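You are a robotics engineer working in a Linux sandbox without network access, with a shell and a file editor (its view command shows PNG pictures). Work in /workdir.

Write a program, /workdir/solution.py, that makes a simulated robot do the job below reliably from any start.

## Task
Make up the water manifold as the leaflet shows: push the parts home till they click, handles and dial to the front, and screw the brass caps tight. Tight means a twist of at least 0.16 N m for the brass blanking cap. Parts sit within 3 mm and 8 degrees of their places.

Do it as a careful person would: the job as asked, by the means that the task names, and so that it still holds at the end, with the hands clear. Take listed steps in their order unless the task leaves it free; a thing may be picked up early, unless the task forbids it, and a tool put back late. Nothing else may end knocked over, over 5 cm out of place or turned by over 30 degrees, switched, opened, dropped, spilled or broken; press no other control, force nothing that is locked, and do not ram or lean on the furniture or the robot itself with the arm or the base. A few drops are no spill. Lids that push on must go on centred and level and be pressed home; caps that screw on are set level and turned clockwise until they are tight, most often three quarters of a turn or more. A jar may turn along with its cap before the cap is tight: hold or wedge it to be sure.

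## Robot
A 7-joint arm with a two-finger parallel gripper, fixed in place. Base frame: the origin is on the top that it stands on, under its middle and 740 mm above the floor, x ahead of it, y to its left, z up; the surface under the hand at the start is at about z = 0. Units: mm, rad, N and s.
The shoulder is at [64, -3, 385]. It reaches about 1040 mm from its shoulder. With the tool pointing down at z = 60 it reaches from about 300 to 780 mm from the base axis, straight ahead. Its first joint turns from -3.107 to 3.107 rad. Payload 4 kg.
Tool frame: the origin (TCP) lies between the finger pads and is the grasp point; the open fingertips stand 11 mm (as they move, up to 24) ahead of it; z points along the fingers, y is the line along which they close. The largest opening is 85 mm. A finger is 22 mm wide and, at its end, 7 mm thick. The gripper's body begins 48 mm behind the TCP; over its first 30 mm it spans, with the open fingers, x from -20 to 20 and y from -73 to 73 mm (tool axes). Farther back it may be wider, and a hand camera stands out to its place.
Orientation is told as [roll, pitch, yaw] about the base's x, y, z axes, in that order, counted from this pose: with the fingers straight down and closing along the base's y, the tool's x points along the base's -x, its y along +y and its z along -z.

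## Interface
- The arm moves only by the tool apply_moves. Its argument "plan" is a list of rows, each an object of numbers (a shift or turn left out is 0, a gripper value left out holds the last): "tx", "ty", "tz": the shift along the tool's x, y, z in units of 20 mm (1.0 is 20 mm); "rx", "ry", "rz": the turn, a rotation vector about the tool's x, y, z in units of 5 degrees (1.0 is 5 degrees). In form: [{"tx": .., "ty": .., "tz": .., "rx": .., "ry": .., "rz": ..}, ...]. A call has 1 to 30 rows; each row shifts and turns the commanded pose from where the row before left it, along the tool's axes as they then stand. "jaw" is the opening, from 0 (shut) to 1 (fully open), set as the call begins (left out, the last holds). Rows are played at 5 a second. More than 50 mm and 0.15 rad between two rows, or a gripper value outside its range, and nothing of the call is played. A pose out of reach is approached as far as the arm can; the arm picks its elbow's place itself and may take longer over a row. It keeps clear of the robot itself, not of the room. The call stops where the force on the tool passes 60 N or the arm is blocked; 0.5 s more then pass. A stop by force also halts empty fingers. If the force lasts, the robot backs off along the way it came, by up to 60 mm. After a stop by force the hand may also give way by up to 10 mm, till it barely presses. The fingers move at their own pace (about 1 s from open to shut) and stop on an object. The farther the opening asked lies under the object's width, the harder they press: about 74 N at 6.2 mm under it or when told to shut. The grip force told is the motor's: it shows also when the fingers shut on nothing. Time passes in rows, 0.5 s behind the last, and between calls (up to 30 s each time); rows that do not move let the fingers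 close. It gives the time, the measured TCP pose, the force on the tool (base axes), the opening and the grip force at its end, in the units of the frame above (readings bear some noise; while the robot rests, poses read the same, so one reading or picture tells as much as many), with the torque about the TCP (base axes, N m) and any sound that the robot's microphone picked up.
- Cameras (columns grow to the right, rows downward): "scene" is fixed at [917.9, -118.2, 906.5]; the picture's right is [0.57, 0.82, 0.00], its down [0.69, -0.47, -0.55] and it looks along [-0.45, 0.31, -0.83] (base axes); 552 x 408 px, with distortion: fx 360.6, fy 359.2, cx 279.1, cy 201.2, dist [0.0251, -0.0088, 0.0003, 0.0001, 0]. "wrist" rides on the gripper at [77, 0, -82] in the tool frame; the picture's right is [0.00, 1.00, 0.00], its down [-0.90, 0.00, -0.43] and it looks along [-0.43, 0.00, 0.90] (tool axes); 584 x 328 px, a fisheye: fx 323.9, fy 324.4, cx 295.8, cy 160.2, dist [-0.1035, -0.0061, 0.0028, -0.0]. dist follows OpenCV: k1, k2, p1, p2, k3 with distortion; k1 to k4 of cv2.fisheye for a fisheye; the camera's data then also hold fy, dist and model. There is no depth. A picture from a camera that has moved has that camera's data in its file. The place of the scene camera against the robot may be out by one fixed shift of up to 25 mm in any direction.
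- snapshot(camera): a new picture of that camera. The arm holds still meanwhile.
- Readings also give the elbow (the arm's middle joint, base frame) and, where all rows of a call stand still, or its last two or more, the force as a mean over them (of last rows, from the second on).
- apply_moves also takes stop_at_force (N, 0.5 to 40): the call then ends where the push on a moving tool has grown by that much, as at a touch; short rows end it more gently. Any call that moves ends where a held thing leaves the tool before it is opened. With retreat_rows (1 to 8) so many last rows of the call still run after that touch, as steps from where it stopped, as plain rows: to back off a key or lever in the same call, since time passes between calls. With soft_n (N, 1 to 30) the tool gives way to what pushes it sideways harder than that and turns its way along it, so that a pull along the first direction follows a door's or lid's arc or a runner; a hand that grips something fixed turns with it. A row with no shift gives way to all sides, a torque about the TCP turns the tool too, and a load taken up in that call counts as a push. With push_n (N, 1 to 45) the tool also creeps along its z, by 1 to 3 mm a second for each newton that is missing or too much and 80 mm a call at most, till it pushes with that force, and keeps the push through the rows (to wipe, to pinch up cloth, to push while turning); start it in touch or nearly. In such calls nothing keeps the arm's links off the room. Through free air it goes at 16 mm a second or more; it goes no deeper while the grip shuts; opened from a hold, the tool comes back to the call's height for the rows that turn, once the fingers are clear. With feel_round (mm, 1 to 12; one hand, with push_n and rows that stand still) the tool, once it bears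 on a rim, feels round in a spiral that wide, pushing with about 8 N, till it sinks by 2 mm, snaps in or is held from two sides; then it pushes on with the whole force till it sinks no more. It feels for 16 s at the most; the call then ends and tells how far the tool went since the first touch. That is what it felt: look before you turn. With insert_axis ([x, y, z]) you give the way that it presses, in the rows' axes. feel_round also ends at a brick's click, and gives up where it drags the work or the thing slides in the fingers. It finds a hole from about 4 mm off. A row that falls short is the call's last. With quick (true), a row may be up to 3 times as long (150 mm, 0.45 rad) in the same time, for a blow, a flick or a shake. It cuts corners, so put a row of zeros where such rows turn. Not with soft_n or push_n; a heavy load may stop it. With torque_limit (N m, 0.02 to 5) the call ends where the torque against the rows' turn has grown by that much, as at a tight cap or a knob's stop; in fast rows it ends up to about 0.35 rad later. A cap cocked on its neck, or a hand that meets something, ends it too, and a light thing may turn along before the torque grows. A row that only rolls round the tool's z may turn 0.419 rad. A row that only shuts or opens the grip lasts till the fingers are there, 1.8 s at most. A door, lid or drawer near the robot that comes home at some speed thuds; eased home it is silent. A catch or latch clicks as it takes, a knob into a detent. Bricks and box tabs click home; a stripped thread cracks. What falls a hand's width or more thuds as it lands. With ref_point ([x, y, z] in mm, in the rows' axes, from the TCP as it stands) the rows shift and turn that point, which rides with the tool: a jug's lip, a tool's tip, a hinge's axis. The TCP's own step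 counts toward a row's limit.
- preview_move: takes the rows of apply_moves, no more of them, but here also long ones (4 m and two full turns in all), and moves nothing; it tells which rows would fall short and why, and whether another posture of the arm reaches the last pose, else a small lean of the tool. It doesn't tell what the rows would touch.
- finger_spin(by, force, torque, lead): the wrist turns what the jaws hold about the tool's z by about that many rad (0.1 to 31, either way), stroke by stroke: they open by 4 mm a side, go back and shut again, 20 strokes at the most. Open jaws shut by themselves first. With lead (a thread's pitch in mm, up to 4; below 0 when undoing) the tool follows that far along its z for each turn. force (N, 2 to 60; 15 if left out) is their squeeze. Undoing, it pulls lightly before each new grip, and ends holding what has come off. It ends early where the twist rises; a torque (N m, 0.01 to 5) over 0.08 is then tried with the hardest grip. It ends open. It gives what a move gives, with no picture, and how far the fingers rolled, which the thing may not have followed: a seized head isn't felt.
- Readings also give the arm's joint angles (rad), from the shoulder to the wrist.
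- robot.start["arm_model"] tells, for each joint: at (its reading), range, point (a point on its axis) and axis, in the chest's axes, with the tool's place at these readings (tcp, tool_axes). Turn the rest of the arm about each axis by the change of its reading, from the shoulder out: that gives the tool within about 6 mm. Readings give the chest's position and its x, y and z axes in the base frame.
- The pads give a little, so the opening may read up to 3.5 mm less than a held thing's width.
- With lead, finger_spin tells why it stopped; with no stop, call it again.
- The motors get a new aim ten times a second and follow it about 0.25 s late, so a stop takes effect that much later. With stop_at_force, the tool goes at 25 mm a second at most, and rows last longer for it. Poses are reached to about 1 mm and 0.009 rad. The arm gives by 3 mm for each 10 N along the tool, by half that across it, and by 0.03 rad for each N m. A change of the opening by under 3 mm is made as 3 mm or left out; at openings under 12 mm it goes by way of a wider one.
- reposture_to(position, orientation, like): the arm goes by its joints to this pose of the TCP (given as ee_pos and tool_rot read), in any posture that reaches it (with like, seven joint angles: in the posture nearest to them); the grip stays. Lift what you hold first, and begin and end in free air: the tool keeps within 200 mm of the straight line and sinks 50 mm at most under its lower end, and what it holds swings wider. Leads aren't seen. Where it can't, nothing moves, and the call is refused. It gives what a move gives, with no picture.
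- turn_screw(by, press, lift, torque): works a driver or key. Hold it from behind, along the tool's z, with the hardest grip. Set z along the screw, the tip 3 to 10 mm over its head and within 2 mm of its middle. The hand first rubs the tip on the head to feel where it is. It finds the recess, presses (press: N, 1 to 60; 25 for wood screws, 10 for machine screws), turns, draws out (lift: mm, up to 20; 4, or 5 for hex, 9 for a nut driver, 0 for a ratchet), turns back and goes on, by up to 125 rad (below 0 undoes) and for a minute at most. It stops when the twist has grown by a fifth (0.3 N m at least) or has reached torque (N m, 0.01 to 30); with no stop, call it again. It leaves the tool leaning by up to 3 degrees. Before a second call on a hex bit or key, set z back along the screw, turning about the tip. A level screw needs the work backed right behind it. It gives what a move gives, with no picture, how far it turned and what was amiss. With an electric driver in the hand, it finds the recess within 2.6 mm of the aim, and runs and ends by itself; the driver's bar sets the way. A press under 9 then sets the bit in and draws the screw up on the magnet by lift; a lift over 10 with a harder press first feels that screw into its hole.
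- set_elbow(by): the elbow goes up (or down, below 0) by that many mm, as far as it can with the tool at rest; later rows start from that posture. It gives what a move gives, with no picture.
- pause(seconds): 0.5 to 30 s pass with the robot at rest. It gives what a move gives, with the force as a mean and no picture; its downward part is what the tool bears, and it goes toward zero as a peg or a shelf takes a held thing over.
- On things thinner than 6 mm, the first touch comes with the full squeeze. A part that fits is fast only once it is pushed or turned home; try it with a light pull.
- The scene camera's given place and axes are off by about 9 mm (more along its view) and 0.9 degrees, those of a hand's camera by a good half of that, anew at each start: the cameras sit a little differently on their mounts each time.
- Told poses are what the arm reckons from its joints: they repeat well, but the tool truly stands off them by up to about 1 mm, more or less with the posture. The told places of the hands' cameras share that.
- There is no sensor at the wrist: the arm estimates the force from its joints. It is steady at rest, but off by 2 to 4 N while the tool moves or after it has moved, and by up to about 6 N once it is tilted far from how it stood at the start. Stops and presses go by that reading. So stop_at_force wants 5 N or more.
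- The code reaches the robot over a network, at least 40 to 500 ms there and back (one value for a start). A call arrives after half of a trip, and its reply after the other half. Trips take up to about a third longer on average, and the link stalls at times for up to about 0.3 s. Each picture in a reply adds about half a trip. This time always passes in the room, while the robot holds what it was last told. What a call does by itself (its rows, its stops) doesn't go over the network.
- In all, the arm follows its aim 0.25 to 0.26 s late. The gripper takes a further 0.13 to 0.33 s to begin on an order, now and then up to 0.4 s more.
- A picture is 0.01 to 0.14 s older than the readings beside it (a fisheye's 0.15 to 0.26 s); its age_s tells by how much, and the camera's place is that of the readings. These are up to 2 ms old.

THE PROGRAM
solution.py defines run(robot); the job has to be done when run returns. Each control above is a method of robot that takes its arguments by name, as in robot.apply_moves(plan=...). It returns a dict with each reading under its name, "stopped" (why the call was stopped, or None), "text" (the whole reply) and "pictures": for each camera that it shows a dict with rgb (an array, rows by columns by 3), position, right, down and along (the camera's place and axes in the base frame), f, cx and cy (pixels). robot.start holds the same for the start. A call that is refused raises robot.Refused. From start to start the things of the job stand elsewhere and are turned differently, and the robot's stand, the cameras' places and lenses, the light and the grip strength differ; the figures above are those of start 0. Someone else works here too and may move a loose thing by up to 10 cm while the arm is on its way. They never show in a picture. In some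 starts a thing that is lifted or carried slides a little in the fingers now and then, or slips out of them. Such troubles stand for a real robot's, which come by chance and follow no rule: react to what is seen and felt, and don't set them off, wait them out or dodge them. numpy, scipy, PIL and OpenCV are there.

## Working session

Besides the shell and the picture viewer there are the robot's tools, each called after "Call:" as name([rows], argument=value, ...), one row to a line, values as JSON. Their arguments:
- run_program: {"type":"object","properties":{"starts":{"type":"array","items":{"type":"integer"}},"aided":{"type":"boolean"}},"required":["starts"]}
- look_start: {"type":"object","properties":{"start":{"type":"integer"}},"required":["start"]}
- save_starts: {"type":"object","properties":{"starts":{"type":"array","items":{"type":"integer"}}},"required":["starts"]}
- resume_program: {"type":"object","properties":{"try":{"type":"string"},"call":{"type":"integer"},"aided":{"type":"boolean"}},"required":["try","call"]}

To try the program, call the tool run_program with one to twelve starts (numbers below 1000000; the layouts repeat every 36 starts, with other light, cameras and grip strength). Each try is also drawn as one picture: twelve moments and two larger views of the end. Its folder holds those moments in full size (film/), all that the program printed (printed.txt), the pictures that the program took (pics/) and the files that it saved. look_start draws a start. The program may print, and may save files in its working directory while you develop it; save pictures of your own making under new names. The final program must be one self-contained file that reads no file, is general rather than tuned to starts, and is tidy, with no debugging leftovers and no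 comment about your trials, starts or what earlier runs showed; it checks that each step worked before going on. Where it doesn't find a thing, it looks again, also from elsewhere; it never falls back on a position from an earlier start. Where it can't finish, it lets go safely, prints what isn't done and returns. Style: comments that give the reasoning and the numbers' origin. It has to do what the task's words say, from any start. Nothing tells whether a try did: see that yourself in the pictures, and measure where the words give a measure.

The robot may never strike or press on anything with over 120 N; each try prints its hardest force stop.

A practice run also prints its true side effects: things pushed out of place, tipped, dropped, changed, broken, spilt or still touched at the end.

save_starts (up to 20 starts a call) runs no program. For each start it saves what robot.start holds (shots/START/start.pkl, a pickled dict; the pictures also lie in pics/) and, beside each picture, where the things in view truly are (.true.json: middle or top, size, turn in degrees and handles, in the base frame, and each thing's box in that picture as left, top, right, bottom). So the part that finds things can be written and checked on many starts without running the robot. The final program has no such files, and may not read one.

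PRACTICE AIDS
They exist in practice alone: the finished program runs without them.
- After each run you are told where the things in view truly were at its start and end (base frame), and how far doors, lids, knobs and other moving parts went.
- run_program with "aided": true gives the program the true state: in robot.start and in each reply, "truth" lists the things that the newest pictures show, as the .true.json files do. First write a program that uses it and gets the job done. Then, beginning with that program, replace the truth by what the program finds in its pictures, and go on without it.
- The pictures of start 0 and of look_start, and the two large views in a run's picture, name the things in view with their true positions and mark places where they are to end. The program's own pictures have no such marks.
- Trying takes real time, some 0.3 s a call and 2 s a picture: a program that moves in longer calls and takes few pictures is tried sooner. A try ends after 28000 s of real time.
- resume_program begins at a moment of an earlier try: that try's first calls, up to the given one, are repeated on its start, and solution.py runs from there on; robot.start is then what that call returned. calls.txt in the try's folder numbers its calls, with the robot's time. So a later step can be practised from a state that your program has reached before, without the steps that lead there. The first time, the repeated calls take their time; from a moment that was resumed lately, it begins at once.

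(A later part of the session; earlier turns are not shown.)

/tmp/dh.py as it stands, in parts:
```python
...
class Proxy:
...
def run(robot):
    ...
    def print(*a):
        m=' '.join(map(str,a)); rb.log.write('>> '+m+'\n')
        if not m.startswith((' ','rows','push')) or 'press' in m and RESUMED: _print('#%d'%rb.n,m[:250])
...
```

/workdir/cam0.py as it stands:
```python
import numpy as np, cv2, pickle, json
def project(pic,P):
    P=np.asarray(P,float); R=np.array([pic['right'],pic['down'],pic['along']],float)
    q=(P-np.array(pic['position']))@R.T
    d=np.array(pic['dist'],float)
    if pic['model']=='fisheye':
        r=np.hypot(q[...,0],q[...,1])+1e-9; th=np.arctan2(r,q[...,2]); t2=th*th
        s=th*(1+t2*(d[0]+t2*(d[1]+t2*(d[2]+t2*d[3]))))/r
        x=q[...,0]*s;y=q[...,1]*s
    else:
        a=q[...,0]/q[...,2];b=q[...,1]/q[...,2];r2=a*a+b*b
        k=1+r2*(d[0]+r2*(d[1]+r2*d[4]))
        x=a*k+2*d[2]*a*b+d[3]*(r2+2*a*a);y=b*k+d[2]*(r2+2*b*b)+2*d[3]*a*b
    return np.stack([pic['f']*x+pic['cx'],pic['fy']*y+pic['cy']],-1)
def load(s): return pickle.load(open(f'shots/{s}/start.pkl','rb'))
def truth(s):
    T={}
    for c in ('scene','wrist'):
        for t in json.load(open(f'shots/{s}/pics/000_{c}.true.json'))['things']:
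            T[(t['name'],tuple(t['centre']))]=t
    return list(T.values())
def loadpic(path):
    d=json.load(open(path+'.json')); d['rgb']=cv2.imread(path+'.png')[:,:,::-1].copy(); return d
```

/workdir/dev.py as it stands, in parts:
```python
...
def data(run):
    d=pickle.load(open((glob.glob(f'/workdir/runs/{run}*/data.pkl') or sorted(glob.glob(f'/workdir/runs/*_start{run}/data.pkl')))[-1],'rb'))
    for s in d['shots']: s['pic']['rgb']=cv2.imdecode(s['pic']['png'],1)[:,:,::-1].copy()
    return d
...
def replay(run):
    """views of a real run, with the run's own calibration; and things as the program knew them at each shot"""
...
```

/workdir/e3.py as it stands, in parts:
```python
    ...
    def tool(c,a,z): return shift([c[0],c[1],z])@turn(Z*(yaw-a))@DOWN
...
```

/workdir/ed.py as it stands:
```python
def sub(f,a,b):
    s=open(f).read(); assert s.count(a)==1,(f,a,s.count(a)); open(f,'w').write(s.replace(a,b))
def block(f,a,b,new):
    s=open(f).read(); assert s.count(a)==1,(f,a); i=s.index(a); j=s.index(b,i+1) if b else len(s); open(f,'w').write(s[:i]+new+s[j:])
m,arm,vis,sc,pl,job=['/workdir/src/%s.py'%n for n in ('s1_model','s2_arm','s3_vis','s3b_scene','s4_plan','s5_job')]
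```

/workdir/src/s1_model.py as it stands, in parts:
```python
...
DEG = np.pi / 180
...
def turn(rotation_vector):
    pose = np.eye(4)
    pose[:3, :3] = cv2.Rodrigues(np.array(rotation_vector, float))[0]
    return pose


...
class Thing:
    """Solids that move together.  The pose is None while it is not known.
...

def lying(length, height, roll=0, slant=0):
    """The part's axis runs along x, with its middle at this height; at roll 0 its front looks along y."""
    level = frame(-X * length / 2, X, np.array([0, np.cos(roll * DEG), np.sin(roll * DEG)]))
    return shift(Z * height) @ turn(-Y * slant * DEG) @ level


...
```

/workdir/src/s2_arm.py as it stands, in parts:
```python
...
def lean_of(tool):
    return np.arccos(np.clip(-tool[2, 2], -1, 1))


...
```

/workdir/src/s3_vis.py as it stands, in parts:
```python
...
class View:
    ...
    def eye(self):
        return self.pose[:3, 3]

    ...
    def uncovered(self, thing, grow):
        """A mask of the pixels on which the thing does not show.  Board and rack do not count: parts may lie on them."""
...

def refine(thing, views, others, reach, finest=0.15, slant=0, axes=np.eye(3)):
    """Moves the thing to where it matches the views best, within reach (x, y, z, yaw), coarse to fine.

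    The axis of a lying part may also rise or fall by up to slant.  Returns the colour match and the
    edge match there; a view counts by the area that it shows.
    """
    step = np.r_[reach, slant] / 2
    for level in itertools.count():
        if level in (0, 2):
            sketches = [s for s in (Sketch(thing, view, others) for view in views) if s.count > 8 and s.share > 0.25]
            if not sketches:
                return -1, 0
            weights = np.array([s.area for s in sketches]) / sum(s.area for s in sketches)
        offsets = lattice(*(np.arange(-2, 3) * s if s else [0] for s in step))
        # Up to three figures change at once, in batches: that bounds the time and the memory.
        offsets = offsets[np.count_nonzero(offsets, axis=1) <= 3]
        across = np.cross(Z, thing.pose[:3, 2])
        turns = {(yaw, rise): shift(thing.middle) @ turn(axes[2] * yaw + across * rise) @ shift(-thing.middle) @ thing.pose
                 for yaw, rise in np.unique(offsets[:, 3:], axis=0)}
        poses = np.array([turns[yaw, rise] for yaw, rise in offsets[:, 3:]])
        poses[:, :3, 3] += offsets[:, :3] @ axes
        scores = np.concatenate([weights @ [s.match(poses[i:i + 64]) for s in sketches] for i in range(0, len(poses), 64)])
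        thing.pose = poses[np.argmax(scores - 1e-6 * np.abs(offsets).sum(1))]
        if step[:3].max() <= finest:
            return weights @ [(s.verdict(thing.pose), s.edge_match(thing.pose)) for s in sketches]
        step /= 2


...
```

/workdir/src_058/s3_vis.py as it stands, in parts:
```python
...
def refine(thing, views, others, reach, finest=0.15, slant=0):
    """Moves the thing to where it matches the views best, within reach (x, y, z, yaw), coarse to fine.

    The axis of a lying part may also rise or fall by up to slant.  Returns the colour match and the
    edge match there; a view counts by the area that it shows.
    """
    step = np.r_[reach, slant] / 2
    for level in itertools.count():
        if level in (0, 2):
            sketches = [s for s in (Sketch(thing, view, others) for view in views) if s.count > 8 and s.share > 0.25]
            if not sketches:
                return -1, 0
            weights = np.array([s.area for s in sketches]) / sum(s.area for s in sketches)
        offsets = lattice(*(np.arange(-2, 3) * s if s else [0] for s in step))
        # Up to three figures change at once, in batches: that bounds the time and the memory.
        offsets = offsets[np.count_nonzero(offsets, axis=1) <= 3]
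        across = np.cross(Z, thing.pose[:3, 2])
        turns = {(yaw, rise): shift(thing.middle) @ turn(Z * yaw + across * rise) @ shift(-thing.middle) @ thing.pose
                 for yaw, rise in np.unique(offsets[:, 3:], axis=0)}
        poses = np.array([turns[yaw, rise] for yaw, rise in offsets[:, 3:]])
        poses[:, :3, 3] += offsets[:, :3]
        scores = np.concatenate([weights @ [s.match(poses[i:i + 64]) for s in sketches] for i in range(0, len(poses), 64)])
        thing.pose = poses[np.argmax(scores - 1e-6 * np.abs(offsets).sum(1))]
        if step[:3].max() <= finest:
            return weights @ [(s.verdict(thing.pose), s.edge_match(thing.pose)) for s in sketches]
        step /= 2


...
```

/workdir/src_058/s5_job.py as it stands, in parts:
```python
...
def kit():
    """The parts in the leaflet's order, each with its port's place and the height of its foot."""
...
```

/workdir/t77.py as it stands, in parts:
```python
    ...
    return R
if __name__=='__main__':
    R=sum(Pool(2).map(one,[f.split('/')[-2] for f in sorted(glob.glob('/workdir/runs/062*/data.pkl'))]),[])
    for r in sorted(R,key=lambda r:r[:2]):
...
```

```bash
cd /workdir; sed -n 345,380p src/s1_model.py; sed -n 1,90p src/s2_arm.py; cat src/d_hand.py; cat dev.py
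```

```text
# The pipes' rack is screwed down beside the board; a pipe's foot stands 6 above the bench in it.
RACK_HOLES = [(-291.5 + 48 * i, 85, 6) for i in range(-2, 3)]
BENCH = ((-590, -310, 0), (560, 400, 0))        # the bench's top without a rim of 25


def rack():
    return Thing("rack", [box((-411.5, 62, 0), (-171.5, 108, 28), "plain")])


def leaflet():
    """An A3 card that leans back by 30 degrees on two gussets; the origin lies under its middle."""
    foot, ridge = np.array([0, -96, 0]), np.array([0, 57, 265])
    card = Solid(frame((foot + ridge) / 2, ridge - foot, X), (210, 1, 153), "white")
    steps = [box((-208, -94 + 0.577 * (z + 30), z), (208, 96 - 0.147 * z, z + 30)) for z in range(0, 240, 30)]
    return Thing("leaflet", [card] + steps)


def stand():
    """The robot's own pedestal, plate, first link and pole.  It will not come within 6 mm of the plate."""
    solids = [rod(0, 72, 102, at=(10, 0, 0)), box((-111, -133, 66), (124, 226, 104)),
              rod(98, 440, 55, at=(60, 0, 0)), rod(98, 112, 47, at=(-58, 175, 0)),
              rod(98, 1400, 32, at=(-58, 175, 0))]
    return Thing("stand", solids, np.eye(4))


def walls():
    """The wall behind the bench and the shutters at its far end, in the manifold's frame."""
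    solids = [box((-1500, 445, -100), (1500, 900, 1800)), box((595, -1500, -100), (1100, 900, 1800))]
    return Thing("walls", solids, kind="room")


def floor_space(height):
    """All room up to a height, for the time in which a thing that may be so high has not been found."""
    return Thing("floor space", [box((-1500, -1500, -100), (1500, 1500, height))], np.eye(4), "room")


# ---------------------------------------------------------------------------- the arm

OPEN = 85
SHOULDER = np.array([60., 0, 385])      # where the first two joints' axes cross
UPPER_ARM, FOREARM = 421, 314
WRIST = 309                             # from the TCP back to the wrist's middle joint
DOWN = np.diag([1., -1, -1, 1])         # fingers down, camera outwards: the last joint's middle
UPRIGHT = np.diag([-1., 1, -1])         # the tool's axes where its told orientation is zero
POLE = np.array([-58., 175])            # the robot keeps its elbow some 150 from this pole of its own
WIDEST_SWING = 1.3                      # of any joint but the last; the tool then keeps near the straight line
SPRING = 0.38                           # mm that the arm gives for each N of downward push


def fingertip(width):
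    """How far the fingertips stand ahead of the TCP: the fingers swing on 57 mm links."""
    return 24.3 - 57.15 * (1 - np.cos(np.arcsin((width / 2 - 5.5) / 57.15)))


def hand_body():
    """Palm, body, camera and the arm's last links, in the tool frame."""
    return Thing("hand", [box((-20, -45, -88), (20, 45, -47)), rod(-140, -80, 38), rod(-355, -140, 45),
                          box((-52, -25, -116), (0, 25, -80)), box((30, -15, -111), (96, 15, -79)),
                          box((0, -48, -161), (78, 48, -136))], np.eye(4))


BODY_POINTS = np.concatenate([s.skin(14 if s.half[2] < 50 else 25) for s in hand_body().solids])
BODY_POINTS = BODY_POINTS[hand_body().distance(BODY_POINTS) > -0.1]


@functools.lru_cache(maxsize=64)
def hand_points(width):
    """Points on the hand's surface at this opening, in the tool frame."""
    tip, half = fingertip(width), width / 2
    knots = [-90, -68, tip - 44, tip - 30, tip - 17, tip]
    knuckle = 60 + 0.14 * width
    points = []
    for z in spaced(-90, tip, 6):
        outer = np.interp(z, knots, [knuckle, knuckle, half + 29, half + 15, half + 9, half + 7])
        inner = np.interp(z, knots, [30, 30, half + 3, half, half, half])
        side = np.interp(z, knots, [20, 20, 19, 12, 11, 11])
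        section = np.r_[lattice([-side, side], spaced(inner, outer - 8, 10), [z]),
                        lattice([-min(side, 14), 0, min(side, 14)], [outer], [z])]
        points += [section, section * [1, -1, 1]]
    return np.concatenate(points + [BODY_POINTS])


def tool_pose(reading):
    pose = shift(reading["ee_pos"])
    pose[:3, :3] = Rotation.from_euler("xyz", reading["tool_rot"]).as_matrix() @ UPRIGHT
    return pose


def lean_of(tool):
    return np.arccos(np.clip(-tool[2, 2], -1, 1))


def to_polar(pose):
    """A tool pose as the arm feels it: bearing, reach and height of the wrist, lean (2), spin."""
    wrist = pose[:3, 3] - WRIST * pose[:3, 2] - SHOULDER
    bearing = np.arctan2(wrist[1], wrist[0])
    local = turn(-Z * bearing) @ pose
    lean = np.cross(-Z, local[:3, 2])
    lean *= np.arccos(np.clip(-local[2, 2], -1, 1)) / max(np.linalg.norm(lean), 1e-9)
    spin = yaw_of(DOWN @ turn(-lean) @ local)
    return np.array([bearing, np.hypot(*wrist[:2]), wrist[2], lean[0], lean[1], spin])


def from_polar(bearing, reach, height, lean_x, lean_y, spin):
    return (shift(SHOULDER) @ turn(Z * bearing) @ shift([reach, 0, height]) @ turn([lean_x, lean_y, 0])
            @ DOWN @ turn(Z * spin) @ shift(Z * WRIST))


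def strain(pose):
    """How awkward a pose is for the arm with its elbow up: 0 is easy, inf is out of reach."""
    bearing, reach, height, _, _, spin = to_polar(pose)
    span = np.hypot(reach, height)
    # The elbow's range leaves the wrist 243 to 735 from the shoulder; beyond 1.75 rad to the
    # left the upper arm comes near the pole.
    if not 246 < span < 722 or reach < 150 or not -2.4 < bearing < 1.75:
        return np.inf
    slope = np.arctan2(height, reach) - np.arccos((FOREARM ** 2 + span ** 2 - UPPER_ARM ** 2) / (2 * FOREARM * span))
    forearm = np.array([np.cos(slope) * np.cos(bearing), np.cos(slope) * np.sin(bearing), np.sin(slope)])
    bend = np.arccos(np.clip(forearm @ pose[:3, 2], -1, 1))
    if bend > 1.95:
        return np.inf
    elbow = SHOULDER + reach * heading(bearing) - FOREARM * forearm
    return (max(0, 290 - span) / 35 + max(0, 265 - span) / 4 + max(0, span - 680) / 40 + max(0, bend - 1.6) * 3
            + max(0, 0.35 - bend) * 3 + max(0, abs(spin) - 2) * 1.5 + max(0, bearing - 1.4) * 3


# ---- dev only: pictures of held parts
def _held_shot(self,tag):
    part,hold=self.held; arm=self.arm; self.camera.shoot(); s=arm.robot.shots[-1]
    s['held']=dict(tag=tag,k=self.parts.index(part),tool=arm.measured,in_hand=np.linalg.inv(hold.tool)@hold.part_pose,width=arm.width)
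_pick=Job.pick; _carry=Job.carry_to
def _pick2(self,part,hold): _pick(self,part,hold); _held_shot(self,'lifted')
def _carry2(self,placed): g=_carry(self,placed); _held_shot(self,'above'); return g
Job.pick=_pick2; Job.carry_to=_carry2
def _noscrew(self,cap): self.scene.measure_depth(cap)
Job.screw=_noscrew
# offline helpers
import sys,time,pickle,json,glob,os
def load_src(parts=('s1_model','s2_arm','s3_vis','s3b_scene','s4_plan','s5_job')):
    g={}
    for p in parts:
        f=f'/workdir/src/{p}.py'
        if os.path.exists(f): exec(compile(open(f).read(),f,'exec'),g)
    return g
globals().update({k:v for k,v in load_src().items() if not k.startswith('__')})
exec(open('/workdir/src/d_truth.py').read())
import cam0
np.set_printoptions(precision=2,suppress=True,linewidth=170)
class FakeRobot:
    class Refused(Exception): pass
    def __init__(s,start): s.start=start
def layout(s):
    f=f'/workdir/truth/{s%36}.json'
    return json.load(open(f)) if os.path.exists(f) else cam0.truth(s%36)
def data(run):
    d=pickle.load(open((glob.glob(f'/workdir/runs/{run}*/data.pkl') or sorted(glob.glob(f'/workdir/runs/*_start{run}/data.pkl')))[-1],'rb'))
    for s in d['shots']: s['pic']['rgb']=cv2.imdecode(s['pic']['png'],1)[:,:,::-1].copy()
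    return d
def sheet(ims,cols,path,scale=1):
    ims=[cv2.resize(i,None,fx=scale,fy=scale,interpolation=cv2.INTER_AREA if scale<1 else cv2.INTER_CUBIC) for i in ims]
    while len(ims)%cols: ims.append(ims[0]*0)
    cv2.imwrite(path,np.vstack([np.hstack(ims[i:i+cols]) for i in range(0,len(ims),cols)])[:,:,::-1])
RUNS={int(k):v for k,v in json.load(open('/workdir/truth/runs.json')).items()}
def setup(l,calibrated=False):
    """layout l: data, true bench, true things, arm, camera, views"""
    d=data(RUNS[l]); st=dict(d['start']); st['pictures']=cam0.load(l)['pictures']
    B,W=true_world(layout(l)); arm=Arm(FakeRobot(st),lambda:W); cam=Camera(arm)
    arm.reading=dict(st); arm.reading['pictures']={'wrist':d['shots'][0]['pic']}; cam=Camera(arm)
    cam.in_tool=frame((76.9,0,-81.2),(-0.432,0,0.902),Y)
    if calibrated: cam.mount=mount_of(MOUNTS[l])
    views=[]
    for s in d['shots']:
        v=View(s['pic'],cam,s['width']); v.label=s['label']; views.append(v)
    cam.learn_wood(views[:2])
    return d,B,W,arm,cam,views
def draw(im,v,things,col=(255,0,255),k=1,step=3):
    for t in things:
        for s in t.solids:
            p,_=s.outline(carry(np.linalg.inv(t.pose),v.eye[None])[0],step)
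            p=carry(t.pose,p); p=p[in_sight(p,v.eye,things)]
            for u in v.project(p): cv2.circle(im,tuple(np.round(((u+.5)*k-.5)*16).astype(int)),12 if k>2 else 0,col,-1,cv2.LINE_8,4)
    return im
MOUNTS={int(k):np.array(v) for k,v in json.load(open('/workdir/truth/mounts.json')).items()}
def mount_of(m): return shift(m[:3])@turn(m[3:6])
if os.path.exists('/workdir/truth/mounts2.json'): REF=MOUNTS; MOUNTS={int(k):np.array(v) for k,v in json.load(open('/workdir/truth/mounts2.json')).items()}
cv2.setNumThreads(1)
def replay(run):
    """views of a real run, with the run's own calibration; and things as the program knew them at each shot"""
    d=data(run); st=dict(d['start']); st['pictures']={'wrist':d['shots'][0]['pic']}
    arm=Arm(FakeRobot(st),lambda:[]); cam=Camera(arm); cam.in_tool=d['in_tool']; cam.mount=d['mount']; cam.wood=d['wood']
    views=[]
    for s in d['shots']:
        v=View(s['pic'],cam,s['width']); v.label=s['label']; views.append(v)
    def world(i):
        ts=[stand(),manifold(),rack(),leaflet()]+kit()
        for t,(n,p,s) in zip(ts,d['poses'][i]): t.pose=p; t.seated=s
        for t in ts[4:]:
            if ts[1].pose is not None: t.seat=ts[1].pose@shift([t.place[0],0,t.place[1]])@turn(-Z*np.pi/2)
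        return ts
    return d,cam,views,world
def overlay(v,things,c=None,r=60,k=4):
    im=cv2.resize(v.rgb,None,fx=k,fy=k,interpolation=cv2.INTER_CUBIC); raw=im.copy()
    draw(im,v,[t for t in things if t.pose is not None and t.name not in("stand",)],k=k,step=1.2)
    if c is None: return raw,im
    u=np.round(v.project(np.array([c]))[0]*k).astype(int); R=r*k
    f=lambda a: cv2.copyMakeBorder(a,R,R,R,R,0)[np.clip(u[1],0,a.shape[0]):,np.clip(u[0],0,a.shape[1]):][:2*R,:2*R]
    return f(raw),f(im)
def topview(W,c,r=150,k=1.6,tools=()):
    n=int(2*r*k); ax=np.linspace(-r,r,n); im=np.full((n,n,3),(190,160,120),np.uint8); top=np.zeros((n,n))
    COL=dict(white=(240,240,240),dark=(30,30,30),brass=(200,170,40),polished=(230,200,40),copper=(190,90,40),blue=(0,60,220),red=(220,0,0),green=(0,150,40),plain=(150,120,80),dial=(255,255,255))
    eye=np.r_[c[:2],1e5]; P=np.stack(np.meshgrid(c[0]+ax,c[1]-ax),-1).reshape(-1,2); rays=unit(np.c_[P,np.zeros(len(P))]-eye)
    for t in W:
        if t.pose is None: continue
        e=(eye-t.pose[:3,3])@t.pose[:3,:3]; rr=rays@t.pose[:3,:3]
        for s in t.solids:
            z=(1e5-s.entry(e,rr)).reshape(n,n); m=z>top; top[m]=z[m]; im[m]=COL.get(s.colour,(90,90,110))
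    for T,w in tools:
        for p in carry(T,hand_points(w)):
            if p[2]<60: cv2.circle(im,(int((p[0]-c[0]+r)*k),int((c[1]-p[1]+r)*k)),1,(255,0,255),-1)
    d=unit(SHOULDER[:2]-c[:2]); cv2.arrowedLine(im,(40,40),(int(40+30*d[0]),int(40-30*d[1])),(0,0,0),2)
    return im
```

```bash
cd /workdir; export OMP_NUM_THREADS=1 OPENBLAS_NUM_THREADS=1
python - <<'E'
from ed import *
sub(vis,"slant=0, axes=np.eye(3)):","slant=0):")
sub(vis,"turn(axes[2] * yaw + across * rise)","turn(Z * yaw + across * rise)")
sub(vis,"offsets[:, :3] @ axes","offsets[:, :3]")
E
cat > t78.py <<'E'
# slide test variants against the truth
from dev import *
from multiprocessing import Pool
def margins(thing,a,b):
    out=[]
    def feat(v):
        e=v.edges; n=0.004+e[...,0]+e[...,2]
        return np.dstack([(e[...,0]-e[...,2])/n,2*e[...,1]/n])
    A,B=feat(a),feat(b)
    for outer,inner in ((2,None),(3,-3),(3,-5),(4,-4)):
        inside=(1-a.uncovered(thing,outer))*a.usable
        if inner: inside=inside*(1-cv2.erode(1-a.uncovered(thing,0),cv2.getStructuringElement(cv2.MORPH_ELLIPSE,(int(-inner*5)|1,)*2)))
        ys,xs=np.nonzero(inside>0.5)
        sh=np.arange(-40,41); sc=[]
        for s in sh:
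            y=(ys+s).clip(0,327); u,w=A[ys,xs],B[y,xs]; sc.append((u*w).sum()/np.sqrt((u*u).sum()*(w*w).sum()))
        sc=np.array(sc); out+= [sh[sc.argmax()], sc.max()-sc[37:44].max(), sc[37:44].max()]
    return out
def one(run):
    d,cam,views,world=replay(run); K=kit(); R=[]; prev=None
    for i,s in enumerate(d['shots']):
        h=s.get('held')
        if not h: continue
        p=K[h['k']]; tool=h['tool']; P=tool@h['in_hand']; mid=(P@p.bounds.pose)[:3,3]
        if p.kind!='cap': continue
        c=min([(np.linalg.norm(np.array(t['centre'])-mid),k) for k,t in enumerate(s['truth'] or [])] or [(99,0)])
        e=(np.array(s['truth'][c[1]]['centre'])-mid)@tool[:3,:3] if c[0]<25 else np.full(3,np.nan)
        t=Thing(p.name,p.solids,P)
        if h['tag']=='lifted': prev=(e,i,t); continue
        R.append('%s %3d lean %2d true %-20s'%(run[-3:],i,lean_of(tool)/DEG,(e-prev[0]).round(1))+' | %3d %.2f (%.2f)'*4%tuple(margins(prev[2],views[prev[1]],views[i])))
    return R
if __name__=='__main__':
    for r in sum(Pool(2).map(one,[f.split('/')[-2] for f in sorted(glob.glob('/workdir/runs/062*/data.pkl'))]),[]): print(r)
E
python t78.py
```

```text
123  65 lean  0 true [nan nan nan]        |   0 0.00 (0.60) |   0 0.00 (0.53) |   0 0.00 (0.53) |   0 0.00 (0.48)
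123  72 lean 15 true [nan nan nan]        |   0 0.00 (0.58) |   0 0.00 (0.71) |   0 0.00 (0.65) |   1 0.00 (0.64)
123  79 lean 14 true [nan nan nan]        |   0 0.00 (0.65) |   0 0.00 (0.64) |   0 0.00 (0.63) |   0 0.00 (0.60)
128  76 lean 29 true [1.1 0.3 2.3]        |  -6 0.21 (0.32) |  -5 0.11 (0.38) |  -5 0.10 (0.41) |  -5 0.09 (0.36)
128  83 lean 15 true [1.6 0.2 1.6]        |  -4 0.05 (0.45) |  -5 0.15 (0.42) |  -5 0.13 (0.42) |  -5 0.12 (0.41)
128  90 lean 30 true [ 0.5 -0.1 -0.5]     |   0 0.00 (0.70) |   0 0.00 (0.74) |   0 0.00 (0.73) |   0 0.00 (0.70)
143  78 lean 14 true [0.8 0.4 0.5]        |   0 0.00 (0.63) |   0 0.00 (0.72) |   0 0.00 (0.71) |   0 0.00 (0.66)
143  85 lean  0 true [-0.2  0.9  0.4]     |   0 0.00 (0.57) |   0 0.00 (0.60) |   0 0.00 (0.56) |   0 0.00 (0.55)
143  92 lean 15 true [0.4 0.1 0.2]        |   0 0.00 (0.65) |   0 0.00 (0.81) |   0 0.00 (0.78) |   0 0.00 (0.74)
145  74 lean 30 true [ 0.7 -0.9 -0.2]     |   0 0.00 (0.75) |   0 0.00 (0.79) |   0 0.00 (0.80) |   0 0.00 (0.77)
145  83 lean 29 true [-0.2  0.3  0.2]     |   0 0.00 (0.75) |   0 0.00 (0.78) |   0 0.00 (0.78) |   0 0.00 (0.73)
145  90 lean 15 true [ 0.3 -0.3  0.4]     |   0 0.00 (0.69) |   0 0.00 (0.80) |   0 0.00 (0.80) |   0 0.00 (0.74)
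204  57 lean  0 true [-0.1  0.6 -0.2]     |   0 0.00 (0.58) |   0 0.00 (0.59) |   0 0.00 (0.57) |   0 0.00 (0.53)
204  64 lean  0 true [-0.2 -0.3 -0.1]     |   0 0.00 (0.63) |   0 0.00 (0.67) |   0 0.00 (0.63) |   0 0.00 (0.62)
204  71 lean 29 true [ 0.1 -0.   0.7]     |  19 0.12 (0.34) |   0 0.00 (0.57) |   0 0.00 (0.52) |   0 0.00 (0.51)
205  83 lean 14 true [ 0.7 -0.6 -0.5]     |   0 0.00 (0.69) |   0 0.00 (0.79) |   0 0.00 (0.77) |   0 0.00 (0.72)
205  91 lean 15 true [ 0.9 -0.2  0.6]     |   0 0.00 (0.58) |   0 0.00 (0.63) |   0 0.00 (0.62) |   0 0.00 (0.52)
205  98 lean 14 true [0.2 0.2 0.1]        |   0 0.00 (0.67) |   0 0.00 (0.78) |   0 0.00 (0.77) |   0 0.00 (0.72)
207  66 lean 14 true [-1.  -0.1  0. ]     |   0 0.00 (0.65) |   0 0.00 (0.74) |   0 0.00 (0.71) |   0 0.00 (0.65)
207  89 lean 60 true [-0.5  0.7  0.4]     |   1 0.00 (0.59) |   0 0.00 (0.77) |   0 0.00 (0.70) |   0 0.00 (0.70)
207  94 lean 60 true [ 0.6 -0.2 -0.3]     |   0 0.00 (0.53) |   0 0.00 (0.71) |   0 0.00 (0.61) |   0 0.00 (0.63)
207 101 lean 64 true [-0.2  0.4 -0.9]     |   0 0.00 (0.57) |   0 0.00 (0.54) |   0 0.00 (0.49) |   0 0.00 (0.48)
207 121 lean 60 true [-0.   0.2  0.5]     |   0 0.00 (0.66) |   0 0.00 (0.84) |   0 0.00 (0.74) |   0 0.00 (0.75)
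207 128 lean 69 true [-0.7  0.8 -0. ]     |   0 0.00 (0.48) |  -1 0.00 (0.50) |   0 0.00 (0.49) |   0 0.00 (0.45)
```

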